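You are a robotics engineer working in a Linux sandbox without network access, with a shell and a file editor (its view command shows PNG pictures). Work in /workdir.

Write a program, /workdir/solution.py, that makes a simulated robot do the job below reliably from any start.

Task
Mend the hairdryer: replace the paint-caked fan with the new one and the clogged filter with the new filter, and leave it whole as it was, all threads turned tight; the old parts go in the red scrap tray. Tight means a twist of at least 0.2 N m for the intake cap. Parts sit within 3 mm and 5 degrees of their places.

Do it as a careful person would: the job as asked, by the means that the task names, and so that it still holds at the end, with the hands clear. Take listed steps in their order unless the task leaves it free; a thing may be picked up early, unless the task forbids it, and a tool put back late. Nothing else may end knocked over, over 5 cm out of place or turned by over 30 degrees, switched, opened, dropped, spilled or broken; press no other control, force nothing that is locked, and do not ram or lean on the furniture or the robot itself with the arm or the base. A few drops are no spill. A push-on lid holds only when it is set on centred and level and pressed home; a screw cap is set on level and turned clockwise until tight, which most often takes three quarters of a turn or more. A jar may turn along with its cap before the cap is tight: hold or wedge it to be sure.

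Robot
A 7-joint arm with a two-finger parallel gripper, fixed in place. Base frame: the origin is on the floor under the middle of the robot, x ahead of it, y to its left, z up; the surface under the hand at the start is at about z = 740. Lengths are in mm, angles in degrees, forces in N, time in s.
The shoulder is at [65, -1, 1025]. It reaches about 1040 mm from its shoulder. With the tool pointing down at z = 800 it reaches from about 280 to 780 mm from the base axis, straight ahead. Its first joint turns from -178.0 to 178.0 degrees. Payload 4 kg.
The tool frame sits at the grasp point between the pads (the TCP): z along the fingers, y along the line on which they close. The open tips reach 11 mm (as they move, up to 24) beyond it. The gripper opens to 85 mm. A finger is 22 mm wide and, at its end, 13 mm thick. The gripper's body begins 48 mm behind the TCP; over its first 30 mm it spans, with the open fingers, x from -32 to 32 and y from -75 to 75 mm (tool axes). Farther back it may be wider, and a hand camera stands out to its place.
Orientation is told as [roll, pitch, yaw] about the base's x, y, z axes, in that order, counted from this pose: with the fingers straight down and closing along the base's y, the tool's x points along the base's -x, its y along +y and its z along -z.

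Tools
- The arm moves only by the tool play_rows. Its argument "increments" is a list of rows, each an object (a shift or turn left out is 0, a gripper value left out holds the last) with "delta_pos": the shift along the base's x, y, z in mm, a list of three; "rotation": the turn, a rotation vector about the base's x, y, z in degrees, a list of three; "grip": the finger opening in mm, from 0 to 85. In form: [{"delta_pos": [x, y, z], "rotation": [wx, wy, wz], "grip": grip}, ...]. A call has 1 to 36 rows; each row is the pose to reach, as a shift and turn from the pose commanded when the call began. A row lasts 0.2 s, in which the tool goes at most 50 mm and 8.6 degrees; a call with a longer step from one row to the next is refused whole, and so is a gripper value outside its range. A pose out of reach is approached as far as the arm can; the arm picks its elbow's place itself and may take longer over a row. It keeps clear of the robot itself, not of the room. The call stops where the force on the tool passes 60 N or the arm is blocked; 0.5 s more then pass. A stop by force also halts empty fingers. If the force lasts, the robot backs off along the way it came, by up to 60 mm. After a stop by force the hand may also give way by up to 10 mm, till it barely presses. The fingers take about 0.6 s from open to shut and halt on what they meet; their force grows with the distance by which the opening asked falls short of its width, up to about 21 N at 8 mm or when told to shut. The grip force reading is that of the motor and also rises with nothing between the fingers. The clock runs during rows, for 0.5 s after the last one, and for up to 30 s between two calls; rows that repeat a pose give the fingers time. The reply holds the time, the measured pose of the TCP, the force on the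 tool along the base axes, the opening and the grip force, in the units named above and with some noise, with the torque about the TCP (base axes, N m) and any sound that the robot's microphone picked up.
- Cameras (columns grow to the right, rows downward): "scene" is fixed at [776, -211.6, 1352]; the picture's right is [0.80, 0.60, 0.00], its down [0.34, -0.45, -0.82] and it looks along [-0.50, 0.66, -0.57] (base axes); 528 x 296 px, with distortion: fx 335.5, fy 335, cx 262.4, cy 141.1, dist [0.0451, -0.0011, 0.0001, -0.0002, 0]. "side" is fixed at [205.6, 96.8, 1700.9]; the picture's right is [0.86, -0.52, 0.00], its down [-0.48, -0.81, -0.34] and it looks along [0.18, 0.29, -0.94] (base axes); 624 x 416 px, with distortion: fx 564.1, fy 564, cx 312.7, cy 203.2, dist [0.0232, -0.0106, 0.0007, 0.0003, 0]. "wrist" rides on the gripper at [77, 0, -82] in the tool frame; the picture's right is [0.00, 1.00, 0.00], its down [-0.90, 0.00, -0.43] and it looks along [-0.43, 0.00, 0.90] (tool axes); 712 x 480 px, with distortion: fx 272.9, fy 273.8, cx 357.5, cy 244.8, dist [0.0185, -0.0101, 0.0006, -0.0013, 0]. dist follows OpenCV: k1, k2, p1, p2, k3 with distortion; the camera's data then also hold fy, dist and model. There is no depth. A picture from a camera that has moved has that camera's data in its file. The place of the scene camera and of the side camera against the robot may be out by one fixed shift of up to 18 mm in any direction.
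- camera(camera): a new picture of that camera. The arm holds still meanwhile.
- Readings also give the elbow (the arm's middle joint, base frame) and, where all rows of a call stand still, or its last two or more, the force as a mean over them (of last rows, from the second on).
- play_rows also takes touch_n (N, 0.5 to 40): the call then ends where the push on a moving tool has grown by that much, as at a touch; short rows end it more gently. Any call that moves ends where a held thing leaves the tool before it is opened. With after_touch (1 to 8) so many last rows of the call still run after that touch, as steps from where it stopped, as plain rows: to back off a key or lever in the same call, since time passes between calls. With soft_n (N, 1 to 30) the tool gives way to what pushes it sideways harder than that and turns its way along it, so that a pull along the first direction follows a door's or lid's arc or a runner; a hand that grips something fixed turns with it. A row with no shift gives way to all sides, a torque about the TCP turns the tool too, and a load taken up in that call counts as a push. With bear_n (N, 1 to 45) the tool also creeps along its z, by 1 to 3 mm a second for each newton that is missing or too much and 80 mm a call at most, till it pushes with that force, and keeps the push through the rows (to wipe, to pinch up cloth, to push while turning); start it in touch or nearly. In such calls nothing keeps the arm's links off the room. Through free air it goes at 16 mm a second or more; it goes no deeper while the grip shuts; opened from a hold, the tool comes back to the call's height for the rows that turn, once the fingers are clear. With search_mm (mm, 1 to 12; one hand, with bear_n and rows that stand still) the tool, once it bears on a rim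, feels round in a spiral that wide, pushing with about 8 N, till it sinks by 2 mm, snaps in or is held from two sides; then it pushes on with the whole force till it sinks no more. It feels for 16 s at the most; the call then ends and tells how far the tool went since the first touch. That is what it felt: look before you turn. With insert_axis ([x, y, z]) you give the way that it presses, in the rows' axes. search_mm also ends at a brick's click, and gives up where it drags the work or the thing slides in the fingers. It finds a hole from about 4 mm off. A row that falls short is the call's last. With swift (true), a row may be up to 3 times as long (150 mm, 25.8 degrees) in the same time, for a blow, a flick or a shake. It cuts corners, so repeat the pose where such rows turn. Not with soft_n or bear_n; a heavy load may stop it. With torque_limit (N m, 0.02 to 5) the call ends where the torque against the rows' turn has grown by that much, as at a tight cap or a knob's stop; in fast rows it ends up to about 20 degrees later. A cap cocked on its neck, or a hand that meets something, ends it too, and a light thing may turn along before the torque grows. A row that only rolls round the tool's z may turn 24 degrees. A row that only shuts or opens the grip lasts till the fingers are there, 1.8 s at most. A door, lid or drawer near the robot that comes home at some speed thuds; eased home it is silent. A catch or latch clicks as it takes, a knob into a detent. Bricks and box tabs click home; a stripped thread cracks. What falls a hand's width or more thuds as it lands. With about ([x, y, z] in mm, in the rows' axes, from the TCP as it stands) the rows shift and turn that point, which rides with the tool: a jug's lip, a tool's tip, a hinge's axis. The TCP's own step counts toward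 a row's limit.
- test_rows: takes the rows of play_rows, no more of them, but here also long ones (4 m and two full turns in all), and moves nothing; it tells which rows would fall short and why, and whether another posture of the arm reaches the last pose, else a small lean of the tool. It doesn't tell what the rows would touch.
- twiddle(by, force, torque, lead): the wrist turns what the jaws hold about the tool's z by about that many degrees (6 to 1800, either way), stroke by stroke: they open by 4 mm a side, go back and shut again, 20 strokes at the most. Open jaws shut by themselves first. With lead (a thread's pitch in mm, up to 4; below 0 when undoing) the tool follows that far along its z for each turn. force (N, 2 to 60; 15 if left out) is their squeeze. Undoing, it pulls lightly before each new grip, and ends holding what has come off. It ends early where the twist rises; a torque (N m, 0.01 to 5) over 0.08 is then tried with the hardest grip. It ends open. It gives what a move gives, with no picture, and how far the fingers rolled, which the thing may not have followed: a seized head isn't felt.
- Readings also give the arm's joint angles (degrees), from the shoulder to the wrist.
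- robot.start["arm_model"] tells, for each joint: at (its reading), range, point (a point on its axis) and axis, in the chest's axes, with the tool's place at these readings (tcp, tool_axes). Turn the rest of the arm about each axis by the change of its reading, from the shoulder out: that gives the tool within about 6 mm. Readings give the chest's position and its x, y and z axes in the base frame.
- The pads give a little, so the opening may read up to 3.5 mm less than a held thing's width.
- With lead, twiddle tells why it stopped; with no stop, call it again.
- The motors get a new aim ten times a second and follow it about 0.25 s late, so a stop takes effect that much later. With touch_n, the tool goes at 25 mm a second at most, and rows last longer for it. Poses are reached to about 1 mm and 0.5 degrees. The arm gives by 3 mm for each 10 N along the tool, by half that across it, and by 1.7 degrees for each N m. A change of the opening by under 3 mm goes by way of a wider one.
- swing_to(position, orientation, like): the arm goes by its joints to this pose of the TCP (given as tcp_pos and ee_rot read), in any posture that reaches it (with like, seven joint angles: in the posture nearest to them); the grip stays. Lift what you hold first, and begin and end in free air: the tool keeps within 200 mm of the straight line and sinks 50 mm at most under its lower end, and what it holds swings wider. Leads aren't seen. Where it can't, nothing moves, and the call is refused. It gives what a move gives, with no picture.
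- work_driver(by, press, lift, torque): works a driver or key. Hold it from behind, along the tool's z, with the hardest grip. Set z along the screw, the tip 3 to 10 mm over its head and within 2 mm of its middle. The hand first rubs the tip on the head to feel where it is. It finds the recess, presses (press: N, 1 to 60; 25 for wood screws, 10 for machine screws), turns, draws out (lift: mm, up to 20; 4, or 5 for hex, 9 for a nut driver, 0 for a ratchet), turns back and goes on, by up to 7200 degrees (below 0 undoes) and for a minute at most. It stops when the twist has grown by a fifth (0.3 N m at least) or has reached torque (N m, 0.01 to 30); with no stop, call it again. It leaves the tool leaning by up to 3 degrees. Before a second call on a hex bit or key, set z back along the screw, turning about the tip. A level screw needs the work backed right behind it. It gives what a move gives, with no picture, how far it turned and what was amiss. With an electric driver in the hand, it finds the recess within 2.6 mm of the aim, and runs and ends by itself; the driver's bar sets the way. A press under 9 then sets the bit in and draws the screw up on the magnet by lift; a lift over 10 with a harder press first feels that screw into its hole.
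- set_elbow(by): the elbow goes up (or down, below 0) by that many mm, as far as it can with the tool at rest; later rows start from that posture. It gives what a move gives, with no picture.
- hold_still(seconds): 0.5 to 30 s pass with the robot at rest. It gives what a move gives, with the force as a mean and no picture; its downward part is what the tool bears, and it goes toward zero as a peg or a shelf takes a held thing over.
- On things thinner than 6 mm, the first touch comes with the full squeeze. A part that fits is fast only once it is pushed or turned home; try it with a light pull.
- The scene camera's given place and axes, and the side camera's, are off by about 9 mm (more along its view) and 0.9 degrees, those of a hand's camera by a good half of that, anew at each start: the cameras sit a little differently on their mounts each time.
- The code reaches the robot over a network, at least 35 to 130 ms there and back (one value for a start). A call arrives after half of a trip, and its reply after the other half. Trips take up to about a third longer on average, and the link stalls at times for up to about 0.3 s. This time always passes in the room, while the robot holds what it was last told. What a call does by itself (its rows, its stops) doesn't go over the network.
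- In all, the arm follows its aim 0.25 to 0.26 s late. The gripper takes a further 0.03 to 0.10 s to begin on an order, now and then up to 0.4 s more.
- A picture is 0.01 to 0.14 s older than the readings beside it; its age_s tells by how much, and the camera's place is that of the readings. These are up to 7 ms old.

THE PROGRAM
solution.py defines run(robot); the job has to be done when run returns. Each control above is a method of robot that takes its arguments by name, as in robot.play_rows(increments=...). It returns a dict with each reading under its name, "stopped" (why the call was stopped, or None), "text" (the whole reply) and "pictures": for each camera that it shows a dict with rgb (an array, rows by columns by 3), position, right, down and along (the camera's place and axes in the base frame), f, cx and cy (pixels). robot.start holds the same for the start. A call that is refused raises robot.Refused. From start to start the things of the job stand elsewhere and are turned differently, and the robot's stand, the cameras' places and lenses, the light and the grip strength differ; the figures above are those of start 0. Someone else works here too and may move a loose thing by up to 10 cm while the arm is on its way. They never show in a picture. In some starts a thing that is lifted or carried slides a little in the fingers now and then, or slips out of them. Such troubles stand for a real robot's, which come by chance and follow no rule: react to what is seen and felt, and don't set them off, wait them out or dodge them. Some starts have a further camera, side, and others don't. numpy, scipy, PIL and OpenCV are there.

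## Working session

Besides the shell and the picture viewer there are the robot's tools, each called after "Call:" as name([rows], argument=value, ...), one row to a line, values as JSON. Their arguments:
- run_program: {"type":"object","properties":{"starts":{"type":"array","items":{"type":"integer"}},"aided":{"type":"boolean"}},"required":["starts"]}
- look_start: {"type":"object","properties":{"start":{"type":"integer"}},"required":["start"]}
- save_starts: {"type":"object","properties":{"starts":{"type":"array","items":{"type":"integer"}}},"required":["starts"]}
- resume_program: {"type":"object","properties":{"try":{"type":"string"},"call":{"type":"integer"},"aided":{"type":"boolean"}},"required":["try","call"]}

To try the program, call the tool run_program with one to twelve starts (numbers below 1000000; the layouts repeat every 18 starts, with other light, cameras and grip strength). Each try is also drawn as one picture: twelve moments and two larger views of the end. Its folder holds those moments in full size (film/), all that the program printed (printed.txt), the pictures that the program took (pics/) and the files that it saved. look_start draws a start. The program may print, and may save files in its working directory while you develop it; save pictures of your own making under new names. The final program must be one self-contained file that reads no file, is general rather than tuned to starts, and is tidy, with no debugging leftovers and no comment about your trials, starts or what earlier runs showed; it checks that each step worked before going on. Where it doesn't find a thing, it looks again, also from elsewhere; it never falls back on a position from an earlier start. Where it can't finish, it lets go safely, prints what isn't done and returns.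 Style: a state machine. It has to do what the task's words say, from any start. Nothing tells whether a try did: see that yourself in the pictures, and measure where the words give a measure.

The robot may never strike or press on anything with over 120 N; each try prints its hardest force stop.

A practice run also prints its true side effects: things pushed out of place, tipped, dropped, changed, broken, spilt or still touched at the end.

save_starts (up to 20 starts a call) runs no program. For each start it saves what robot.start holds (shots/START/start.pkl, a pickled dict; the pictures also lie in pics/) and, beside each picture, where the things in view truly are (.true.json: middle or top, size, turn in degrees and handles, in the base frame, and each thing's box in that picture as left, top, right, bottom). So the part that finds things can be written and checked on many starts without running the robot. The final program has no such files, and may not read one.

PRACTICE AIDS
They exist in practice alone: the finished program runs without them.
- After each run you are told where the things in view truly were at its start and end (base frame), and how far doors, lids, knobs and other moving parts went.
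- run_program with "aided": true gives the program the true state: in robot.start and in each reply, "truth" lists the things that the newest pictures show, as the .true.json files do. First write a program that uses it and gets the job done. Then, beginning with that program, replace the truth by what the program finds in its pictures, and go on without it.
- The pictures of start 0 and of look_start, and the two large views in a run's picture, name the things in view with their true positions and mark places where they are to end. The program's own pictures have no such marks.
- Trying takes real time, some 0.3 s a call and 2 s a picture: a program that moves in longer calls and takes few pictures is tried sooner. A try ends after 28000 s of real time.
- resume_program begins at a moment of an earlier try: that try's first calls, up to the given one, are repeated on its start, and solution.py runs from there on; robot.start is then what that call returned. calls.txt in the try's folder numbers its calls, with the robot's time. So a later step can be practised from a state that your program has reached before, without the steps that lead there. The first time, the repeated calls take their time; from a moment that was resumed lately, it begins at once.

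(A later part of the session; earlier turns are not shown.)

```bash
cd /workdir; cat src/i_job.py
```

```text
# ---------------------------------------------------------------- the state machine

State = enum.Enum("State", "FIND_BENCH SURVEY NEXT_STEP SEARCH LOCATE GRASP UNSCREW LIFT CARRY ALIGN LOWER TIGHTEN "
                           "SET_DOWN VERIFY FINAL_CHECK RECOVER GIVE_UP REPORT DONE")
Place = enum.Enum("Place", "BOARD TRAY DRYER")

# Hand poses round the holder: to the right, away from the robot, height over the table, wrist turn, lean to the right.
SURVEY_POSES = [(35, -50, 320, 140, 0), (35, -50, 260, 100, 25), (35, -50, 260, 20, -25),
                (-145, -40, 260, 0, 25), (-145, -40, 260, 80, -25), (-145, -40, 260, 140, 0)]
SEARCH_POSES = [(-130, -30, 300, 90, 0), (-130, -30, 300, -70, 0), (150, -30, 300, -70, 0), (150, -30, 300, 90, 0),
                (0, -110, 300, 0, 0), (0, 40, 300, 150, 0), (-320, -30, 340, 90, 0), (330, -30, 340, -70, 0)]

MOST_TROUBLES, MOST_STATES = 7, 120     # for each part


class Repair:
    """Each state is a method that does one step, checks it, and returns the next state."""

    def __init__(self, robot):
        self.robot = robot
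        self.arm = Arm(robot)
        self.camera = HandCamera(robot, self.arm)
        self.errors = (Trouble, robot.Refused, ValueError, cv2.error)
        self.holder = self.bench = None
        self.part = self.place = None       # the step at hand: which part is to go where
        self.held = None                    # the part's frame in the tool's, while the fingers have it
        self.was_fallen = False             # whether it had fallen over when they took it
        self.width = 0.0                    # the fingers' opening on it
        self.aside = self.twists = None     # against its measured seat, for the next tries at fitting it
        self.hover = None                   # the tool's pose with the part just over that seat
        self.view_from_above = None
        self.troubles, self.states = collections.Counter(), collections.Counter()
        self.given_up = []

    def run(self):
        state = State.FIND_BENCH
        while state is not State.DONE:
            self.states[self.part] += 1
            spent = self.troubles[self.part] > MOST_TROUBLES or self.states[self.part] > MOST_STATES
            if spent and self.part not in self.given_up:
                state = State.GIVE_UP
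            try:
                state = getattr(self, state.name.lower())()
            except self.errors as trouble:
                print(f"Trouble in {state.name}: {trouble}")
                self.troubles[self.part] += 1
                state = State.RECOVER

    # -- moving and looking

    def above(self, tool):
        """The pose at a height where the hand, and a part even if it has slid down in it, pass over the dryer."""
        cap = self.bench.dryer.pos[2] if self.bench else TABLE + 190
        height = cap + (68 if self.held is None else 98) + 0.6 * max(angle_between(tool.z, -UP) - 20, 0)
        return self.arm.within_reach(Frame(np.array([*tool.pos[:2], max(height, tool.pos[2])]), tool.axes))

    def rise(self):
        top = self.above(self.arm.aim)
        if top.pos[2] - self.arm.aim.pos[2] > 10:
            self.arm.move(top, step=25)

    def travel(self, tool, grip=None):
        self.rise()
        goal = self.above(tool)
        if norm(goal.pos - self.arm.aim.pos) > 4 or self.arm.aim.angle_to(goal) > 4 or grip:
            self.arm.move(goal, grip=grip)

    def choose(self, options):
        """The best of the options, or None. The more troubles there were with this part, the more the choice varies."""
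        troubles = self.troubles[self.part]
        chance = np.random.default_rng(troubles)
        found = list(rated(self.arm, self.bench, self.part, options))
        return min(found, key=lambda pair: pair[1] + 4 * troubles * chance.random())[0] if found else None

    def look_from(self, right, away, height, wrist, lean):
        """A picture from a pose round the holder; after troubles, from a little aside."""
        troubles, bearing = self.troubles[self.part], self.arm.bearing(self.holder)
        pos = self.holder + (right + 10 * troubles * (-1) ** troubles) * level(bearing - 90) + away * level(bearing)
        pos[2] = TABLE + height
        up = turn(level(bearing) * lean) @ UP
        with contextlib.suppress(OutOfReach):
            self.travel(Frame(pos, Frame.standing(pos, up, self.arm.bearing(pos) - 180 + wrist).axes @ TOOL_DOWN), 85)
        return self.camera.look()

    def look_closely(self, place):
        """Pictures of a place from up to three sides."""
        views = []
        for side in (0, 120, 240):
            option = self.choose(close_looks(self.arm, place, self.arm.bearing(place) + 60 + side))
            if option is not None:
                with contextlib.suppress(OutOfReach):
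                    self.travel(option.tool, option.opening)
                    self.arm.move(option.tool)
                views.append(self.camera.look())
        return views

    def wide_views(self):
        """Sets of pictures of the room: those at the start, then new ones with the arm swung to either side."""
        if not self.troubles[None]:
            yield [View(picture) for picture in self.robot.start["pictures"].values()]
        first = self.arm.bearing(self.arm.aim.pos)
        for swing in (0, 45, 90, 45, 0, -45, -90, -135):
            bearing = np.clip(first + swing, -150, 150)
            pos = np.array([*(self.arm.shoulder + 450 * level(bearing))[:2], TABLE + 370])
            self.travel(Frame(pos, turn(UP * (bearing - 60)) @ TOOL_DOWN))
            yield [self.camera.look(), View(self.robot.camera(camera="scene")["pictures"]["scene"])]

    # -- the part at hand

    def plan_grasp(self):
        part, bench = self.part, self.bench
        if fallen(part.pose):
            option = self.choose(righting_grasps(part)) or self.choose(clearing_grasps(part))
        elif bench.seated(part):
            option = self.choose(grasps(part, [0]))
        else:
            option = self.choose(grasps(part, [0, 8, 15, 22, 30])) or self.choose(grasps(part, [38, 46, 54]))
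        if option is None:
            part.pose = None
            raise Trouble(f"the hand finds no way to the {part.name}")
        return option

    def plan_seating(self):
        """The part's turn on its seat that suits the hand best, or None if it isn't held well enough to be fitted."""
        part, seat = self.part, self.bench.seat(self.part)
        slid = self.held.along(part.kind.hold).pos - UP * part.kind.depth
        if angle_between(self.held.z, -UP) > 33 or norm(slid) > 13:
            return None
        option = self.choose(Option(seat.spun(spin) @ self.held.inverse(), self.width + RELEASE, 0)
                             for spin in range(0, 360, part.kind.spin_step))
        return option and heading((seat.inverse() @ option.tool @ self.held).axes[:, 0])

    def plan_placing(self):
        spots_for = self.bench.tray_spots if self.place is Place.TRAY else self.bench.free_spots
        option = self.choose(placings(self.part, self.held, self.width + RELEASE, spots_for(self.part)))
        if option is None:
            raise Trouble(f"there is no room to set the {self.part.name} down")
        return option

    def look_with_part(self):
        """Measures the part in the fingers, where it may have slid and turned.
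        Returns the view of what lies past it, and whether the measure is good."""
        part, view = self.part, self.camera.look()
        if self.arm.opening < 4:
            raise Trouble(f"the {part.name} has left the fingers")
        far = [Frame(self.held.pos + [x, 0, z], turn(Y * swing) @ self.held.axes)
               for x, z, swing in box((-12, 0, 12), (0, 12, 24), range(-60, 61, 20))]
        fits = []
        for guesses, leeway, tries in (([self.held], [2, 1, 3, 0.7, 1], 6), ([self.held], [5, 1.5, 9, 3, 12], 20),
                                       (far, [6, 1.5, 6, 3, 10], 2)):
            if all(fit.score < CLEAR for fit in fits):
                fits.append(fit_shape(part.shape, [view], [view.tool @ guess for guess in guesses],
                                      [*leeway, min(part.kind.spin_leeway, 4)], tries, axes=view.tool.axes))
        best = fits[np.argmax([fit.score - 0.03 * stage for stage, fit in enumerate(fits)])]
        if best.score >= SURE:
            self.held = view.tool.inverse() @ best.frame
        return view.behind((view.tool @ self.held).points(solid * 1.1) for solid in part.solids), best.score >= SURE

    def held_height(self):
        return self.bench.height_over_seat(self.part, self.arm.tool @ self.held)

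    def open_fingers(self):
        if self.held is not None:
            self.part.pose, self.held = self.arm.tool @ self.held, None
        self.arm.grip(min(max(self.width + RELEASE, self.arm.opening), 85))

    def let_go(self):
        self.open_fingers()
        way = self.bench.dryer.z if self.bench.on_dryer(self.part) else UP
        self.arm.move(self.arm.aim.shifted(way * 45), step=12)

    # -- states

    def find_bench(self):
        self.arm.untwist()
        for views in self.wide_views():
            self.holder = find_holder(views)
            if self.holder is not None:
                return State.SURVEY
        raise Trouble("the dryer in its holder was not found")

    def survey(self):
        views = [self.look_from(*pose) for pose in SURVEY_POSES]
        self.bench = Bench(views, self.camera.calibrate(views), self.holder)
        return State.NEXT_STEP

    def next_step(self):
        """Finds the first part that isn't where it is to end, or one that has to come off the dryer before."""
        bench = self.bench
        order = [part for part in (bench.old_filter, bench.old_fan, bench.new_fan, bench.new_filter, bench.cap)
                 if part not in self.given_up]
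        self.part = next((part for part in order if part.pose is None), None)
        if self.part is not None:
            return State.SEARCH
        self.part = next((part for part in order if not bench.done(part)), None)
        if self.part is None:
            return State.FINAL_CHECK
        self.place = Place.TRAY if self.part.scrap else Place.DRYER
        outermost = bench.outermost()
        if (bench.on_dryer(self.part) or not self.part.scrap) and outermost in bench.parts[:bench.parts.index(self.part)]:
            self.part, self.place = outermost, Place.TRAY if outermost.scrap else Place.BOARD
        return State.LOCATE

    def search(self):
        """Looks over the bench from several places for a lost part, and closely at what might be it."""
        part, bench, examined = self.part, self.bench, []
        right = np.dot(self.arm.aim.pos - self.holder, level(self.arm.bearing(self.holder) - 90))
        for pose in sorted(SEARCH_POSES, key=lambda pose: abs(pose[0] - right)):
            view = self.look_from(*pose)
            if bench.find_on_dryer(part, [view]):
                return State.NEXT_STEP
            for place in [place for place in bench.suspects(part, view) if not self.arm.too_near(place)][:2]:
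                if all(norm(place - other) > 20 for other in examined):
                    examined.append(place)
                    views = self.look_closely(place)
                    if bench.find_near(part, views if len(views) > 1 else views + [view], place):
                        return State.NEXT_STEP
        raise Trouble(f"the {part.name} was not found")

    def locate(self):
        """Goes over the part and sees whether it is there."""
        part, bench = self.part, self.bench
        expected, option = part.pose, self.plan_grasp()
        self.travel(option.tool, option.opening)
        view = self.view_from_above = self.camera.look()
        if bench.on_dryer(part):
            bench.follow_dryer(view)
            found = bench.find_on_dryer(part, [view])
        else:
            found = bench.follow(part, [view]) or bench.find_standing(part, [view])
        if not found:
            part.pose = None
            raise Trouble(f"the {part.name} is not where it was")
        if bench.seated(part) and part.kind is FAN:
            bench.shaft_spin = wrap(heading((bench.dryer.inverse() @ part.pose).axes[:, 0]), part.kind.spin_step)
        if bench.seated(part) and self.place is Place.DRYER and part is not bench.cap:
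            part.fitted = True
            return State.NEXT_STEP
        return State.GRASP if norm(part.pose.pos - expected.pos) < 12 else State.LOCATE

    def grasp(self):
        """Lowers the fingers round the part and closes them. A loose part is watched on the way, as it may be moved."""
        part, bench, arm = self.part, self.bench, self.arm
        loose = not bench.on_dryer(part)
        if bench.seated(part):
            part.pose = Frame(bench.seat(part).pos, tip_over(part.pose.z, bench.dryer.z) @ part.pose.axes)
        if loose:
            option = self.plan_grasp()
            self.travel(option.tool, option.opening)
            arm.move(option.tool.shifted(UP * 48))
            before, view = part.pose, self.camera.look()
            if not bench.follow(part, [view]) or norm(part.pose.pos - before.pos) > 8:
                bench.find_standing(part, [view])
                return State.LOCATE
            bench.follow(part, [self.view_from_above, view])
        option, way = self.plan_grasp(), UP if loose else bench.dryer.z
        if arm.aim.angle_to(option.tool) > 30:
            self.travel(option.tool)
        arm.move(option.tool.shifted(way * 38), grip=option.opening)
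        if arm.feel(-way * 38, push=5, step=5) and norm(arm.tool.pos - option.tool.pos) > 5:
            raise Trouble(f"the fingers met something on the way to the {part.name}")
        arm.line_up(option.tool, 0.8)
        if loose:
            before = part.pose
            if not bench.follow(part, [self.camera.look()], (3, 3, 1.5, 1.5, 1.5)) or norm(part.pose.pos - before.pos) > 3:
                return State.LOCATE
        self.width, self.was_fallen, part.fitted = option.width, fallen(part.pose), False
        if abs(arm.grip(0) - self.width) > (0.45 * self.width if self.was_fallen else 4.5):
            raise Trouble(f"the fingers did not close on the {part.name}")
        held = arm.tool.inverse() @ part.pose
        self.held = Frame(held.pos * [1, 0, 1], held.axes)
        self.aside, self.twists = (0, 0), list(SEATING_TWISTS)
        if not loose:
            bench.dryer_views = []
        return State.UNSCREW if part is bench.cap and not loose else State.LIFT

    def unscrew(self):
        held, self.held = self.held, None
        for _ in range(3):
            stopped = self.arm.twiddle(by=-1000, lead=-THREAD_PITCH, force=20)
            if "come off" in stopped and abs(self.arm.opening - self.width) < 4.5:
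                self.held = held
                return State.LIFT
        raise Trouble("the cap did not come off its thread")

    def lift(self):
        part, arm = self.part, self.arm
        if self.bench.on_dryer(part):
            if arm.feel(self.bench.dryer.z * max(part.kind.entry + 5 - self.held_height(), 5), push=4, step=4):
                self.open_fingers()
                raise Trouble(f"the {part.name} does not lift off freely")
        else:
            arm.move(arm.aim.shifted(UP * 30), step=10)
        part.pose = None
        return State.CARRY if self.place is Place.DRYER else State.SET_DOWN

    def carry(self):
        """Brings the held part over the dryer. If it lies badly in the fingers, it is set down for a new grip."""
        spin = self.plan_seating()
        if spin is None:
            return State.SET_DOWN
        self.travel(self.bench.seat(self.part).spun(spin) @ self.held.inverse())
        return State.ALIGN

    def align(self):
        """Measures the held part and the dryer, and brings the one just over its seat on the other."""
        part, kind, bench, arm = self.part, self.part.kind, self.bench, self.arm
        twist = self.twists.pop(0) * (kind is FAN)
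        for _ in range(2):
            view, measured = self.look_with_part()
            spin = self.plan_seating()
            if not measured or spin is None:
                raise Trouble(f"the {part.name} has shifted too far in the fingers")
            if not bench.follow_dryer(view):
                raise Trouble("the dryer is not seen in its holder")
            seat = bench.seat(part).nudged([*self.aside, kind.entry + 4, 0, 0, spin + twist])
            self.hover = seat @ self.held.inverse()
            if norm(self.hover.pos - arm.tool.pos) > 3 or arm.tool.angle_to(self.hover) > 2:
                arm.move(self.hover, step=5, touch_n=6)
            arm.line_up(self.hover)
        return State.LOWER

    def lower(self):
        """Lowers the held part onto the dryer. Where it catches and a light push doesn't take it on,
        it is lifted for a try further to the side on which it caught."""
        part, kind, bench, arm = self.part, self.part.kind, self.bench, self.arm
        up, bench.dryer_views = bench.dryer.z, []
        arm.creep(self.hover, -up, max(self.held_height(), 0) + 5)
        self.look_with_part()
        height = self.held_height()
        if height < kind.slack + kind.thread:
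            if part is bench.cap:
                return State.TIGHTEN
            self.let_go()
            return State.VERIFY
        caught = arm.tool @ self.held
        side = arm.rim_side(-up, caught.along(-kind.foot).pos)
        if self.held_height() < height - 1.5:
            return State.LOWER
        seat = bench.seat(part)
        self.aside = (0.7 * seat.local(caught.pos) + side @ seat.axes / max(norm(side), 12))[:2]
        arm.move(arm.aim.shifted(up * max(kind.entry + 16 - self.held_height(), 8)), step=4)
        if not self.twists:
            raise Trouble(f"the {part.name} does not go onto its seat")
        return State.ALIGN

    def tighten(self):
        """Turns the cap tight, with the tool on the thread's axis."""
        arm, dryer = self.arm, self.bench.dryer
        cap = self.part.pose = arm.tool @ self.held
        self.held = None
        centred = Frame(dryer.along(dryer.local(cap.pos)[2] + CAP.hold).pos, tip_over(arm.tool.z, -dryer.z) @ arm.tool.axes)
        if norm((centred.pos - arm.tool.pos)[:2]) > 1.8 or angle_between(centred.z, arm.tool.z) > 2:
            self.open_fingers()
            arm.move(centred, step=3)
            arm.line_up(centred)
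        for _ in range(3):
            if "torque asked" in arm.twiddle(by=900, lead=THREAD_PITCH, torque=CAP_TORQUE, force=20):
                self.let_go()
                return State.VERIFY
        raise Trouble("the cap did not get tight")

    def set_down(self):
        """Sets the held part down: in the tray if it is to go there, or else on a free spot of the board."""
        part, bench, arm = self.part, self.bench, self.arm
        option = self.plan_placing()
        for _ in range(3):
            self.travel(option.tool)
            view, measured = self.look_with_part()
            if self.place is Place.TRAY and not bench.follow_tray(view):
                raise Trouble("the tray is not in sight")
            for other in bench.parts:
                if other.pose is not None and not bench.on_dryer(other) and norm((other.pose.pos - arm.aim.pos)[:2]) < 200:
                    if not bench.follow(other, [view]):
                        bench.find_standing(other, [view])
            option = self.plan_placing()
            if norm((option.tool.pos - arm.aim.pos)[:2]) < 60:
                break
        self.travel(option.tool)
        arm.move(option.tool.shifted(UP * 45), step=25)
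        surface = part.lowest(option.tool @ self.held)
        if not (arm.feel(-UP * 35, push=3, step=5) or arm.feel(-UP * 25, push=2.5, step=2)):
            raise Trouble(f"the {part.name} met no surface")
        if arm.tool.pos[2] - option.tool.pos[2] > 9:
            if self.look_with_part()[1] and part.lowest(arm.tool @ self.held) > surface + 9:
                raise Trouble(f"something is in the way of the {part.name}")
        self.let_go()
        return State.VERIFY

    def verify(self):
        """Sees where the part is that was let go."""
        part, bench = self.part, self.bench
        view = self.camera.look()
        if bench.on_dryer(part):
            part.pose = bench.seat(part)
            bench.follow_dryer(view)
            if not bench.find_on_dryer(part, [view]) or not bench.seated(part):
                raise Trouble(f"the {part.name} does not sit home")
            part.fitted = True
        elif self.was_fallen or not bench.follow(part, [view]) or fallen(part.pose):
            part.pose = None
        return State.NEXT_STEP

    def final_check(self):
        """Looks into the tray once more."""
        bench = self.bench
        option = self.choose(close_looks(self.arm, bench.tray.pos, heading(bench.tray.axes[:, 0])))
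        self.travel(option.tool if option else Frame(bench.tray.pos, self.arm.aim.axes), 85)
        view = self.camera.look()
        bench.follow_tray(view)
        scrap = [part for part in bench.parts if part.scrap and part not in self.given_up]
        for part in scrap:
            if not bench.follow(part, [view]):
                part.pose = None
        return State.REPORT if all(map(bench.in_tray, scrap)) else State.NEXT_STEP

    def recover(self):
        """Gets the hand clear and free. What was fitted last may have been knocked, so it is looked at again."""
        arm, bench = self.arm, self.bench
        arm.rest(1.0)
        arm.aim = arm.tool
        if bench is None:
            return State.FIND_BENCH
        if bench.outermost() not in (None, bench.cap):
            bench.outermost().fitted = False
        if self.held is not None:
            self.part.pose = None
            if arm.opening > 4:
                self.rise()
                return State.SET_DOWN
            self.held = None
        self.open_fingers()
        with contextlib.suppress(OutOfReach):
            self.rise()
        arm.untwist()
        return State.NEXT_STEP

    def give_up(self):
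        """Lets go of the part at a surface. Goes on with the rest if it is only scrap that is out of the way."""
        part, bench, arm = self.part, self.bench, self.arm
        self.given_up.append(part)
        arm.aim = arm.tool
        if self.held is not None and arm.opening > 4:
            with contextlib.suppress(*self.errors):
                for place, _ in bench.free_spots(part)[:1]:
                    self.travel(Frame(place, tip_over(arm.aim.z, -UP) @ arm.aim.axes))
            with contextlib.suppress(*self.errors):
                arm.feel(-UP * (arm.aim.pos[2] - TABLE), push=3, step=5)
        with contextlib.suppress(*self.errors):
            self.open_fingers()
            self.rise()
        return State.NEXT_STEP if part is not None and part.scrap and not bench.on_dryer(part) else State.REPORT

    def report(self):
        if self.bench is None:
            print("Not done: the dryer and the tray were not made out, and nothing was touched.")
        elif all(map(self.bench.done, self.bench.parts)):
            print("The dryer has its new fan and filter, its cap is tight, and the old parts lie in the tray.")
        else:
            print("Not done: " + "; ".join(f"the {part.name} was not seen " + ("in the tray" if part.scrap else "fitted")
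                                           for part in self.bench.parts if not self.bench.done(part)))
        return State.DONE


def run(robot):
    Repair(robot).run()
```

```bash
cd /workdir; cat runs/038_start515/printed.txt | head -30; ls runs/038_start515/pics | head -40; cat src/h_bench.py
```

```text
Trouble in SET_DOWN: something is in the way of the intake cap
Trouble in SET_DOWN: something is in the way of the intake cap
The dryer has its new fan and filter, its cap is tight, and the old parts lie in the tray.
calls 171 pics 42 t 349.3 cpu 25
000_scene.json
000_scene.png
000_side.json
000_side.png
000_wrist.json
000_wrist.png
002_wrist.json
002_wrist.png
004_wrist.json
004_wrist.png
007_wrist.json
007_wrist.png
009_wrist.json
009_wrist.png
012_wrist.json
012_wrist.png
014_wrist.json
014_wrist.png
017_wrist.json
017_wrist.png
029_wrist.json
029_wrist.png
032_wrist.json
032_wrist.png
037_wrist.json
037_wrist.png
041_wrist.json
041_wrist.png
046_wrist.json
046_wrist.png
053_wrist.json
053_wrist.png
057_wrist.json
057_wrist.png
066_wrist.json
066_wrist.png
074_wrist.json
074_wrist.png
077_wrist.json
077_wrist.png
# ---------------------------------------------------------------- the hand's camera

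class HandCamera:
    def __init__(self, robot, arm):
        self.robot, self.arm = robot, arm
        first = View(robot.start["pictures"]["wrist"])
        self.mount, self.gains = arm.tool.inverse() @ first.given, first.gains
        self.correction = ORIGIN

    def look(self):
        view = View(self.robot.camera(camera="wrist")["pictures"]["wrist"], self.gains)
        view.reading, view.opening = self.arm.tool.shifted(-self.arm.bias), self.arm.opening
        return self.place(view)

    def place(self, view):
        view.frame, view.tool = view.given @ self.correction, view.given @ self.mount.inverse()
        view.blind = []
        view.blind = view.behind(view.tool.points(solid) for solid in hand_solids(view.opening)).blind
        return view

    def calibrate(self, views):
        """Finds how the camera really sits, and ties the arm's readings to it. Returns spots in the room."""
        self.correction, points = calibrate(views)
        system = np.vstack([np.hstack([view.reading.axes, np.eye(3, 2)]) for view in views])
        found = np.linalg.lstsq(system, np.concatenate([v.given.pos - v.reading.pos for v in views]), rcond=None)[0]
        axes = Rotation.from_matrix([view.reading.axes.T @ view.given.axes for view in views]).mean().as_matrix()
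        self.mount = Frame(found[:3], axes)
        self.arm.shift_frame(np.append(found[3:], 0))
        for view in views:
            self.place(view)
        return points


# ---------------------------------------------------------------- what is known of the bench

class Bench:
    def __init__(self, views, points, holder):
        self.dryer = find_dryer(views, holder)
        self.floor = self.dryer.pos[2] - DRYER_HEIGHT
        self.wall = find_wall(points, self.dryer)
        self.shaft_spin = 0.0
        self.dryer_views = []
        self.cap = Part("intake cap", CAP, CAP_SHAPE, DARK, grille_shows)
        self.new_filter = Part("new filter", FILTER, FILTER_SHAPE, PALE, mesh_shows)
        self.old_filter = Part("clogged filter", FILTER, CLOGGED_SHAPE, COOL, either_end, scrap=True)
        self.new_fan = Part("new fan", FAN, fan_shape(YELLOW), YELLOW)
        self.old_fan = Part("paint-caked fan", FAN, fan_shape(DARK), DARK, scrap=True)
        self.parts = [self.cap, self.new_filter, self.old_filter, self.new_fan, self.old_fan]   # outermost first
        for part in (self.cap, self.old_filter, self.old_fan):
            part.pose = self.seat(part)

        past = [self.past_dryer(view) for view in views]
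        self.tray = find_slab(past, TRAY_SHAPE, is_red, self.dryer.pos, self.floor)
        self.board = find_slab(past, BOARD_SHAPE, is_wood, self.dryer.pos, self.floor)
        if self.tray is None or self.board is None:
            raise Trouble("the scrap tray or the repair board was not found")
        for part in (self.new_fan, self.new_filter):
            if not self.find_standing(part, views[-3:]):
                self.find_standing(part, views[:-3])

    # -- where things are

    def seat(self, part):
        return self.dryer.along(part.kind.seat).spun(self.shaft_spin)

    def height_over_seat(self, part, pose):
        return self.seat(part).local(pose.pos)[2]

    def on_dryer(self, part):
        if part.pose is None:
            return False
        x, y, z = self.dryer.local(part.pose.pos)
        return np.hypot(x, y) < 25 and z > -20

    def outermost(self):
        return next(filter(self.on_dryer, self.parts), None)

    def seated(self, part):
        if part.pose is None:
            return False
        x, y, z = self.seat(part).local(part.pose.pos)
        return np.hypot(x, y) < 2.5 and abs(z) < part.kind.slack and angle_between(part.pose.z, self.dryer.z) < 4

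    def in_tray(self, part):
        if part.pose is None:
            return False
        x, y, z = np.abs(self.tray.local(part.pose.pos))
        return x < 42 and y < 67 and z < 34

    def done(self, part):
        return self.in_tray(part) if part.scrap else part.fitted

    def taken(self, place, but):
        """Tells whether another part is known to be at this place."""
        return any(part is not but and part.pose is not None and norm(part.pose.pos - place) < part.kind.radius
                   for part in self.parts)

    def obstacles(self, but):
        points = [self.dryer.points(BODY_BULK), self.tray.points(TRAY_BULK)]
        points += [part.bulk for part in self.parts if part is not but and part.pose is not None]
        points += [] if self.wall is None else [self.wall]
        return cKDTree(np.vstack(points))

    def free_spots(self, part):
        """Places on the board where the part can stand, each with a cost."""
        room = BOARD_HALF - part.kind.radius
        local = block((-room[0], room[0]), (-room[1], room[1]), (0, 0), 16.0)
        places, margins = self.board.points(local), np.min(room - np.abs(local[:, :2]), axis=1)
        gaps = self.obstacles(part).query(places + UP * part.kind.foot)[0] - part.kind.radius
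        costs = (0.6 * np.maximum(50 - gaps, 0) + 0.5 * np.maximum(18 - margins, 0)
                 + 0.03 * np.linalg.norm(places[:, :2], axis=1) + 0.02 * np.linalg.norm(places - self.dryer.pos, axis=1))
        return [(places[i], costs[i]) for i in np.argsort(costs) if gaps[i] > 8][:16]

    def tray_spots(self, part):
        """Places in the tray where the part can stand, each with a cost. The ends come first, to leave room for another."""
        places = self.tray.points(box(range(-20, 21, 10), range(-50, 51, 10), [4]))
        gaps = self.obstacles(part).query(places + UP * (part.kind.foot - 6))[0] - part.kind.radius
        costs = 0.5 * np.maximum(14 - gaps, 0) + 0.7 * np.maximum(30 - np.abs(self.tray.local(places)[:, 1]), 0)
        return [(places[i], costs[i]) for i in np.argsort(costs) if gaps[i] > 3][:20]

    # -- keeping that up to date from pictures; each method tells whether it saw its thing

    def past_dryer(self, view):
        """The view without what the dryer, its holder and the panel behind them cover."""
        solids = [self.dryer.points(box(*sides)) for sides in BODY_BOXES] + [self.dryer.points(drum(30, -105, 25))]
        if self.wall is not None:
            solids.append(self.wall[self.wall[:, 2] > TABLE + 45])
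        return view.behind(solids)

    def believe(self, part, fit, least=SURE):
        sure = fit is not None and fit.score >= least and not self.taken(fit.frame.pos, part)
        if sure:
            part.pose = fit.frame
        return sure

    def follow(self, part, views, leeway=(4, 4, 3, 8, 8)):
        """Fits a loose part near where it was."""
        views = [self.past_dryer(view) for view in views]
        return self.believe(part, fit_shape(part.shape, views, [part.pose], [*leeway, part.kind.spin_leeway], tries=6, reach=5))

    def likely_places(self, part, views, colours, around, reach):
        """Places on the bench, within reach of a given one, where the views show a patch of the part's size
        in one of these colours."""
        middle, places = np.array([*around[:2], self.floor + part.kind.foot]), []
        for colour in dict.fromkeys(colours):
            found = spots([self.past_dryer(view) for view in views], colour, middle, reach + 60, part.kind.radius, 8)
            places += [spot for spot in found if norm(spot - middle) < reach and not self.taken(spot, part)
                       and all(norm(spot - other) > 12 for other in places)]
        return [place - UP * part.kind.foot for place in places]

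    def find_standing(self, part, views):
        """Looks for a loose part that stands upright: round its last place if it has one, or else on and by the board."""
        past = [self.past_dryer(view) for view in views]
        area = (self.board.pos, 400) if part.pose is None else (part.pose.pos, 135)
        leeway = [6, 6, 1.5, 10, 10, part.kind.spin_leeway]
        fits = [fit_shape(part.shape, past, part.stances(place)[:1], leeway, tries=6, reach=6)
                for place in self.likely_places(part, views, [part.colour], *area)]
        best = max((fit for fit in fits if fit.evidence > 12), key=lambda fit: fit.score, default=None)
        return self.believe(part, best, SURE_AT_FIRST_SIGHT)

    def best_stance(self, part, views, place, tilts, tries):
        views = [self.past_dryer(view) for view in views]
        fits = [fit_shape(part.shape, views, [stance], [5, 5, 5, 12, 12, part.kind.spin_leeway], tries, reach=7)
                for stance in part.stances(place, tilts)]
        return max(fits, key=lambda fit: fit.evidence)

    def suspects(self, part, view):
        """Places where the view may show the part, however it lies; the likeliest come first."""
        places = self.likely_places(part, [view], [part.colour, DARK, COOL], self.dryer.pos, 640)
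        scores = np.array([self.best_stance(part, [view], place, [part.kind.lying], 2).score for place in places])
        return [places[i] for i in np.argsort(-scores) if scores[i] > SURE]

    def find_near(self, part, views, place):
        """Fits a loose part, however it lies or leans, in close views of a place; and once more round the best fit."""
        near = sorted(self.likely_places(part, views, [part.colour, DARK, COOL], place, 45), key=lambda spot: norm(spot - place))
        tilts = (45, 90, 130)
        fits = [self.best_stance(part, views, spot, tilts, 2) for spot in [place] + near[:3]]
        best = max(fits, key=lambda fit: fit.evidence).frame
        fits.append(self.best_stance(part, views, np.array([*best.pos[:2], self.floor]), tilts, 4))
        best = max(fits, key=lambda fit: fit.evidence).frame
        fits.append(fit_shape(part.shape, [self.past_dryer(view) for view in views], [best],
                              [6, 6, 6, 14, 14, part.kind.spin_leeway], tries=20, reach=5))
        fit = max(fits, key=lambda fit: fit.evidence)
        if fit.evidence < 40 or not self.believe(part, fit):
            return False
        part.pose = part.right_way_up(views)
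        return True

    def fit_on_seat(self, part, views):
        return fit_shape(part.shape, views, [self.seat(part)], [1.5, 1.5, 3, 1.5, 1.5, part.kind.spin_leeway], tries=8, reach=3)

    def find_on_dryer(self, part, views):
        """Fits a part on the dryer: on its seat, caught above it, or askew. No filter is there while a fan shows."""
        if any(other is not part and self.on_dryer(other) for other in self.parts[:self.parts.index(part)]):
            return False
        if part.kind is FILTER and any(self.fit_on_seat(fan, views).score >= SURE_AT_FIRST_SIGHT
                                       for fan in (self.new_fan, self.old_fan) if self.on_dryer(fan)):
            return False
        best = self.fit_on_seat(part, views)
        if best.score < CLEAR:
            higher = [self.seat(part).along(height) for height in np.arange(5, part.kind.entry + 2, 6)]
            fit = fit_shape(part.shape, views, higher, [5, 5, 3, 18, 18, part.kind.spin_leeway], tries=10, reach=5)
            best = fit if fit.score > best.score + 0.08 else best
        if best.score >= SURE_AT_FIRST_SIGHT:
            part.pose = best.frame
        return best.score >= SURE_AT_FIRST_SIGHT

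    def follow_tray(self, view):
        views = [self.past_dryer(view)]
        fit = fit_shape(TRAY_SHAPE, views, [self.tray], [5, 5, 0.3, 0.1, 0.1, 3], reach=6)
        found = fit.frame if fit.score > 0.4 and fit.count > 60 else find_slab(views, TRAY_SHAPE, is_red, self.dryer.pos, self.floor)
        self.tray = found or self.tray
        return found is not None

    def dryer_shape(self):
        """The dryer as it is now, with its outermost part."""
        part = self.outermost()
        if part is None:
            return BODY_SHAPE
        if part in (self.cap, self.new_filter) and self.seated(part):
            return raised(part.shape, part.kind.seat) + BODY_SHAPE
        pose = self.dryer.inverse() @ part.pose
        return [Layer([pose.points(solid * 1.1) for solid in part.solids], shows=False)] + BODY_SHAPE

    def follow_dryer(self, view):
        """Measures the dryer anew, in this view and the last ones since it was touched."""
        shape, close = self.dryer_shape(), [2, 2, 0.3, 0.3, 0.3, 1.5]
        fit = fit_shape(shape, [view], [self.dryer], close, tries=3, reach=3)
        for spread, tries in ((0, 12), (108, 1)):
            if fit.score < 0.5:
                steps = np.arange(-spread, spread + 1, 12)
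                guesses = [self.dryer.shifted(shift) for shift in box(steps, steps, [0])]
                fit = fit_shape(shape, [view], guesses, [8, 8, 1, 1, 1, 10], tries, reach=8)
        if fit.score < 0.5 or fit.count < 80:
            return False
        if norm(fit.frame.pos - self.dryer.pos) > 2:
            self.dryer_views = []
        self.dryer_views = self.dryer_views[-2:] + [view]
        found = fit_shape(shape, self.dryer_views, [fit.frame], close, reach=1.5).frame
        for part in list(filter(self.on_dryer, self.parts)):
            part.pose = found @ self.dryer.inverse() @ part.pose
        self.dryer = found
        return True


# ---------------------------------------------------------------- choosing the hand's poses

@dataclass(frozen=True)
class Option:
    tool: Frame
    opening: float
    cost: float
    width: float = 0.0      # of what the fingers are to close on


def rated(arm, bench, part, options):
    """Those options that the arm can reach with room round the hand, on the way down too, and their whole costs."""
    obstacles, now = bench.obstacles(part), arm.wrist_turn(arm.aim)
    for option in options:
        tool = option.tool
        spare, wrist = arm.spare_reach(tool.shifted(UP * 45)), arm.wrist_turn(tool)
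        if (angle_between(tool.z, -UP) > MOST_LEAN + 3 or spare < 6 or abs(wrist) > arm.WRIST_TURN
                or arm.wrist_bend(tool) > arm.WRIST_BEND or arm.too_near(tool.pos)):
            continue
        balls = hand_balls(option.opening)
        centres = tool.points(balls[:, :3])
        way_down = centres + UP * np.arange(0, 121, 30)[:, None, None]
        gap = np.min(obstacles.query(way_down, distance_upper_bound=70)[0] - balls[:, 3])
        over_floor = np.min(centres[:, 2] - balls[:, 3]) - bench.floor
        if gap > 0 and over_floor > -7:
            yield option, (option.cost + 0.08 * max(20 - gap, 0) ** 2 + max(5 - over_floor, 0) + 0.5 * max(20 - spare, 0)
                           + 0.02 * abs(wrist - now) + 0.1 * max(abs(wrist) - 130, 0))


def close_looks(arm, place, side):
    """Poses whose camera looks down at the place slantwise, from about this side."""
    for height, aside in itertools.product((120, 170, 230), (0, 25, -25)):
        axes = turn(UP * (side + aside)) @ TOOL_DOWN
        tool = Frame(place + UP * height + axes[:, 0] * (0.6 * (height - CAMERA_PLACE[2]) - CAMERA_PLACE[0]), axes)
        yield Option(arm.within_reach(tool.shifted(UP * 45), place).shifted(-UP * 45), 85, 0.1 * (height + abs(aside)))


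def grasps(part, leans):
    """Ways to close the fingers across a standing part, with the tool leaning about the line on which they close."""
    kind = part.kind
    leans = sorted({side * lean for lean in leans for side in (1, -1)})
    for spin, lean, (margin, cost) in itertools.product(range(0, 360, 15), leans, ((22, 0), (12, 5))):
        depth = kind.depth + 11 * np.sin(np.radians(abs(lean)))
        tool = Frame(part.pose.along(kind.hold).pos, part.pose.spun(spin).axes @ turn(Y * lean) @ TOOL_DOWN).along(-depth)
        looks_along_axis = angle_between(tool.points(CAMERA_PLACE) - part.pose.pos, part.pose.z) < 24
        yield Option(tool, kind.width + margin, cost + 0.5 * abs(lean) + 8 * looks_along_axis, kind.width)


def righting_grasps(part):
    """Ways to close the fingers across a fallen part, with the tool leaning as far as it can towards the part's top."""
    kind = part.kind
    ways = range(0, 360, 15) if angle_between(part.pose.z, -UP) < 15 else [heading(part.pose.z)]
    for way, lean, flip, (margin, cost) in itertools.product(ways, np.linspace(MOST_LEAN, -MOST_LEAN / 2, 10), (0, 180),
                                                             ((22, 0), (12, 5))):
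        axes = turn(UP * way) @ turn(Y * lean) @ turn(UP * flip) @ TOOL_DOWN
        tool = Frame(part.pose.along(kind.waist).pos, axes).along(9 - finger_reach(kind.girth))
        yield Option(tool, kind.girth + margin, cost + MOST_LEAN - lean + 0.05 * flip, kind.girth)


def clearing_grasps(part):
    """Ways to take a fallen part from any side, where it lies too near something to be righted."""
    corners = part.pose.points(np.vstack(part.solids)) - part.pose.pos
    for way, lean, (margin, cost) in itertools.product(range(0, 360, 10), (0, 15, -15, 30, -30), ((18, 0), (8, 8))):
        axes = turn(UP * (heading(part.pose.z) + way)) @ turn(Y * lean) @ TOOL_DOWN
        across = corners @ axes[:, 1]
        width = np.ptp(across)
        tool = Frame(part.pose.pos + axes[:, 1] * (across.min() + width / 2), axes).along(9 - finger_reach(width))
        if width + margin <= 85:
            yield Option(tool, width + margin, cost + 0.3 * abs(lean) + 0.5 * abs(wrap(way, 90)), width)


def placings(part, held, opening, places):
    """Ways to set the held part down at one of the places: upright, or as nearly so as the tool can
    bring it by leaning about the line on which the fingers close."""
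    slant = np.degrees(np.arctan2(held.z[0], -held.z[2]))
    for lean, spin in itertools.product({np.clip(slant, -most, most) for most in (MOST_LEAN, 35, 15)}, range(0, 360, 20)):
        tool = Frame(np.zeros(3), turn(UP * spin) @ turn(Y * lean) @ TOOL_DOWN)
        pose = tool @ held
        foot, tilt = [*pose.pos[:2], part.lowest(pose)], angle_between(pose.z, UP)
        for place, cost in places:
            yield Option(tool.shifted(place - foot), opening, cost + 2 * tilt + 0.1 * abs(lean))
```

View /workdir/runs/038_start515/film.png

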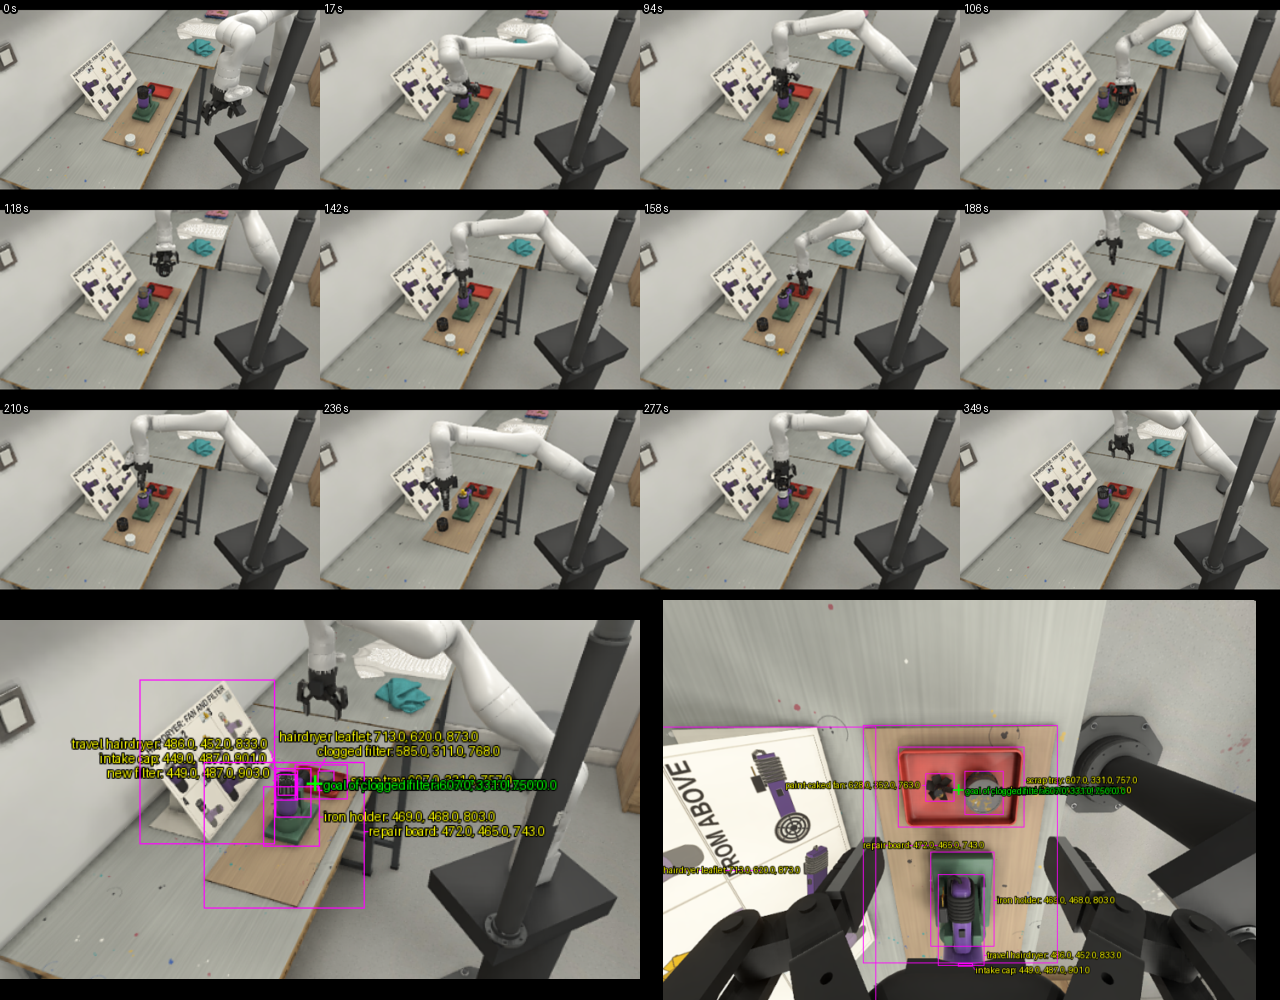

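```bash
cd /workdir; sed -n 1,60p runs/038_start515/calls.txt | cut -c1-150; cat src/f_things.py
```

```text
1 1.0 s play_rows
2 1.1 s camera
3 4.5 s play_rows
4 4.5 s camera
5 8.8 s play_rows
6 8.9 s camera
7 11.8 s play_rows
8 11.9 s camera
9 16.9 s play_rows
10 17.0 s camera
11 20.0 s play_rows
12 20.1 s camera
13 29.9 s play_rows
14 30.0 s camera
15 31.4 s play_rows
16 33.6 s play_rows
17 34.5 s play_rows
18 36.0 s play_rows
19 93.7 s twiddle
20 96.5 s play_rows
21 97.7 s play_rows
22 100.3 s play_rows
23 100.4 s camera
24 102.9 s play_rows
25 104.0 s play_rows
26 104.0 s camera
27 105.8 s hold_still
28 108.0 s play_rows
29 109.0 s play_rows
30 109.0 s camera
31 111.6 s play_rows
32 113.8 s play_rows
33 113.9 s camera
34 115.7 s hold_still
35 118.1 s play_rows
36 121.2 s play_rows
37 121.3 s camera
38 124.0 s play_rows
39 126.0 s play_rows
40 128.1 s play_rows
41 129.1 s play_rows
42 130.5 s play_rows
43 130.6 s camera
44 132.8 s play_rows
45 134.9 s play_rows
46 135.0 s camera
47 139.6 s play_rows
48 141.8 s play_rows
49 143.4 s play_rows
50 145.2 s play_rows
51 146.6 s play_rows
52 149.4 s play_rows
53 149.5 s camera
54 150.9 s play_rows
55 153.2 s play_rows
56 155.2 s play_rows
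57 157.1 s play_rows
58 158.1 s play_rows
59 160.3 s play_rows
60 160.3 s camera
# ---------------------------------------------------------------- the things and their measures

TABLE = 740.0
BOARD_THICKNESS = 6.0
DRYER_HEIGHT = 154.2            # from the board to the middle of the cap, with the dryer in its holder
THREAD_PITCH = 3.0
CAP_TORQUE = 0.32
RELEASE = 10.0                  # how much wider than a part the fingers open to let it go
MOST_LEAN = 48.0                # of the tool, from pointing straight down
CAMERA_PLACE = (77, 0, -82)     # in the tool's frame
SURE, SURE_AT_FIRST_SIGHT = 0.42, 0.48      # the least scores of fits that are believed
CLEAR = 0.62                                # the score beyond which no better fit is sought

SEATING_TWISTS = (0, 0, 0, 12, -12, 24, -24, 0)     # one for each try at fitting a part; they matter to the fan alone

YELLOW, PURPLE, RED = (0.5, 0.5, -1.0), (0.3, -1.0, 0.7), (1.0, -0.5, -0.5)
LIGHT, DARK, BLACK_ON_PURPLE = (0.33, 0.33, 0.33), (-0.33, -0.33, -0.33), (-0.45, 0.4, -0.75)
PALE, COOL, WARM = (-0.6, 0.0, 1.3), (-1.0, 0.0, 0.6), (1.0, 0.0, -1.0)


def fan_shape(cue):
    blade = box((6, 19), (-6.7, 6.7), (-0.55, 0.55)) @ turn(36 * X).T - 6.8 * UP
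    return [Layer([drum(7, -12, 13)] + [blade @ turn(UP * angle).T for angle in range(0, 360, 60)], cue)]


def handle_solid():
    section = circle(1, 0, 16)[:, [2, 0, 1]]
    section = np.sign(section) * np.abs(section) ** 0.6 * [0, 11.8, 18.1] - 52.3 * UP
    return np.vstack([section + 20 * X, section + 80 * X])


def hand_solids(opening):
    """Fingers, knuckles and palm, in the tool's frame."""
    tip, solids = finger_reach(opening), [box((-30, 30), (-36, 36), (-52, -70))]
    for side in (-1, 1):
        pad = side * opening / 2
        solids += [np.vstack([box((-11, 11), (pad, pad + 8 * side), (tip - 1,)),
                              box((-11, 11), (pad, pad + 17 * side), (tip - 14, tip - 40))]),
                   np.vstack([box((-14, 14), (pad + 2 * side, pad + 32 * side), (tip - 42,)),
                              box((-14, 14), (12 * side, 75 * side), (-60,))])]
    return solids


def finger_reach(opening):
    return 24 - 13 * (np.clip(opening, 0, 85) / 85) ** 2.2


def hand_balls(opening):
    """Balls (x, y, z, radius) that enclose the hand, its camera and the wrist."""
    tip, pad = finger_reach(opening), opening / 2
    balls = [(0, 0, -80, 36), (84, 0, -96, 25), (-42, 0, -120, 20)] + [(0, 0, z, 44) for z in range(-300, -100, 45)]
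    for side in (-1, 1):
        balls += [(x, side * (pad + 6.5), tip - back, 7.5) for x in (-4.5, 4.5) for back in (6.5, 18, 30)]
        balls += [(0, side * (47 + 0.17 * opening), z, 15) for z in (-48, -72)]
        balls += [(0, side * (pad + 14), tip - 48, 17), (58, side * 28, -150, 28)]
    return np.array(balls, float)


def block(xs, ys, zs, spacing=6.0):
    """Points that fill a box."""
    return box(*(np.linspace(low, high, int(np.ceil((high - low) / spacing)) + 1) for low, high in (xs, ys, zs)))


def post(radius, low, high):
    """Points that fill a drum."""
    return np.vstack([circle(r, z, int(r) + 3) for r in np.arange(radius, 0, -7) for z in np.linspace(low, high, int((high - low) / 6) + 2)])


CAP_SHAPE = ([Layer([circle(radius, 24.7)], None, 1) for radius in (25.0, 21.12, 17.8, 13.62, 10.34, 6.21)]
             + [Layer([drum(28.63, -23.9, 24.7)], DARK)])
FILTER_SHAPE = [Layer([circle(21.45, 18.8)], DARK, 1), Layer([drum(24, 13.7, 18.8)]),
                Layer([drum(22.9, -15.45, 13.7)]), Layer([drum(24.15, -17.9, -15.45)])]
CLOGGED_SHAPE = [Layer([drum(24, -17.9, 18.8)])]
BOARD_HALF = np.array([125.0, 270.0])
BOARD_SHAPE = [Layer([box(*np.outer(BOARD_HALF, (-1, 1)), (-3, 0))], WARM)]
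TRAY_SHAPE = [Layer([box((-55, 55), (-80, 80), (2, 22))], RED)]
TRAY_BULK = np.vstack([block(xs, ys, (0, 22)) for side in (-1, 1)
                       for xs, ys in ((sorted((50 * side, 55 * side)), (-80, 80)), ((-55, 55), sorted((75 * side, 80 * side))))])

# The dryer's frame lies in the middle of its screwed-on cap, with x along the handle.
BODY_SHAPE = [Layer([drum(20.8, -14.1, -13.6)], LIGHT), Layer([drum(24.5, -24.3, -16.7)], BLACK_ON_PURPLE),
              Layer([np.vstack([drum(28.9, -67, -24.3), circle(25.5, -82.5)]), handle_solid()], PURPLE)]
BODY_BOXES = [((-54, 108), (-51, 51), (-155, -138)), ((-42, 42), (-42, 42), (-138, -105)),
              ((35, 75), (-32, 32), (-138, -38)), ((20, 142), (-24, 36), (-80, -28))]
BODY_BULK = np.vstack([post(30, -105, -14)] + [block(*sides) for sides in BODY_BOXES])


@dataclass(frozen=True)
class Kind:
    """What the parts of one sort share. Heights count along the part's axis from its frame."""
    radius: float
    foot: float
    top: float
    width: float        # where the fingers close on it when it stands
    hold: float         # height of that place
    depth: float        # how far beyond the TCP that place lies
    girth: float        # where the fingers close on it when it has fallen over
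    waist: float        # height of that place
    lying: float        # its tilt when it lies on its side
    seat: float         # height of its frame in the dryer's when it is fitted
    slack: float        # how far over its seat it may seem to be when it is fitted
    entry: float        # how far over its seat it first can meet the dryer
    thread: float = 0   # how far over its seat its thread may hold it up
    spin_step: int = 15

    @property
    def spin_leeway(self):
        return 30 if self is FAN else 0.01


CAP = Kind(radius=29, foot=24.3, top=24.7, width=58, hold=4, depth=0, girth=58, waist=0, lying=90,
           seat=0, slack=1.6, entry=47, thread=8)
FILTER = Kind(radius=24, foot=18.5, top=18.8, width=48, hold=5, depth=6, girth=47, waist=0, lying=90,
              seat=2.4, slack=1.1, entry=17)
FAN = Kind(radius=20, foot=12, top=13, width=14, hold=7.5, depth=17.5, girth=38, waist=-6.8, lying=124,
           seat=2.3, slack=2.6, entry=13, spin_step=60)     # its shaft has six sides


def grille_shows(view, frame, facing):
    """Above 0 if the cap's rings are seen on the frame's top. The less it faces the view, the fewer can be made out."""
    return refine(CAP_SHAPE[:-1], [view], frame, [0.5] * 6, None, np.zeros(6), (1.0, 0.8), 2.5).score - 0.3 - 0.28 * facing


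def mesh_shows(view, frame, _):
    """Above 0 if the frame's top is about as bright as its rim; the new filter's open end is much darker."""
    middle, rim = (np.median(sample(view.smooth, view.project(frame.points(circle(r, FILTER.top))))) for r in (10, 22.7))
    return middle / max(rim, 1) - 0.68


def either_end(*_):
    """The clogged filter's ends look alike, so the one that shows counts as its top."""
    return 1


@dataclass(eq=False)
class Part:
    name: str
    kind: Kind
    shape: list
    colour: tuple           # how it stands out from the bench, as weights of the logarithms of red, green and blue
    top_shows: object = None    # tells its top from its foot, where its outline doesn't
    scrap: bool = False
    pose: Frame = None      # where it was last seen; None while it is held or lost
    fitted: bool = False

    @property
    def solids(self):
        return [solid for layer in self.shape if not layer.marking for solid in layer.solids]

    @property
    def bulk(self):
        return self.pose.points(post(self.kind.radius, -self.kind.foot, self.kind.top))

    def lowest(self, pose):
        return pose.points(np.vstack(self.solids))[:, 2].min()

    def stances(self, place, tilts=()):
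        """It upright, upside down, and at these tilts to all sides, on a surface at this place."""
        turns = [np.eye(3), turn(180 * Y)] + [turn(UP * way) @ turn(Y * tilt) for tilt in tilts for way in range(0, 360, 36)]
        return [Frame(place - UP * self.lowest(Frame(np.zeros(3), axes)), axes) for axes in turns]

    def right_way_up(self, views):
        """Its pose, or the same turned end over end, whichever the look of its ends speaks for."""
        flipped, vote = self.pose.nudged([0, 0, self.kind.top - self.kind.foot, 0, 180, 0]), 0.0
        for view, (sign, pose) in itertools.product(views, ((1, self.pose), (-1, flipped))):
            facing = np.dot(unit(view.frame.pos - pose.pos), pose.z)
            if self.top_shows and facing > 0.35:
                vote += sign * facing * self.top_shows(view, pose, facing)
        return self.pose if vote >= 0 else flipped


def fallen(pose):
    return angle_between(pose.z, UP) > 35


def raised(shape, height):
    return [Layer([solid + UP * height for solid in layer.solids], layer.cue, layer.marking) for layer in shape]
```

```bash
cd /workdir; ls runs/038_start515/film; python -c "
from PIL import Image
import glob
a=[Image.open('runs/038_start515/pics/%s_wrist.png'%n) for n in ('032','041')]
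w=Image.new('RGB',(a[0].width*2,a[0].height))
for i,x in enumerate(a): w.paste(x,(i*x.width,0))
w.save('/tmp/v515.png')"
```

```text
00_0s.png
01_17s.png
02_94s.png
03_106s.png
04_118s.png
05_142s.png
06_158s.png
07_188s.png
08_210s.png
09_236s.png
10_277s.png
11_349s.png
```

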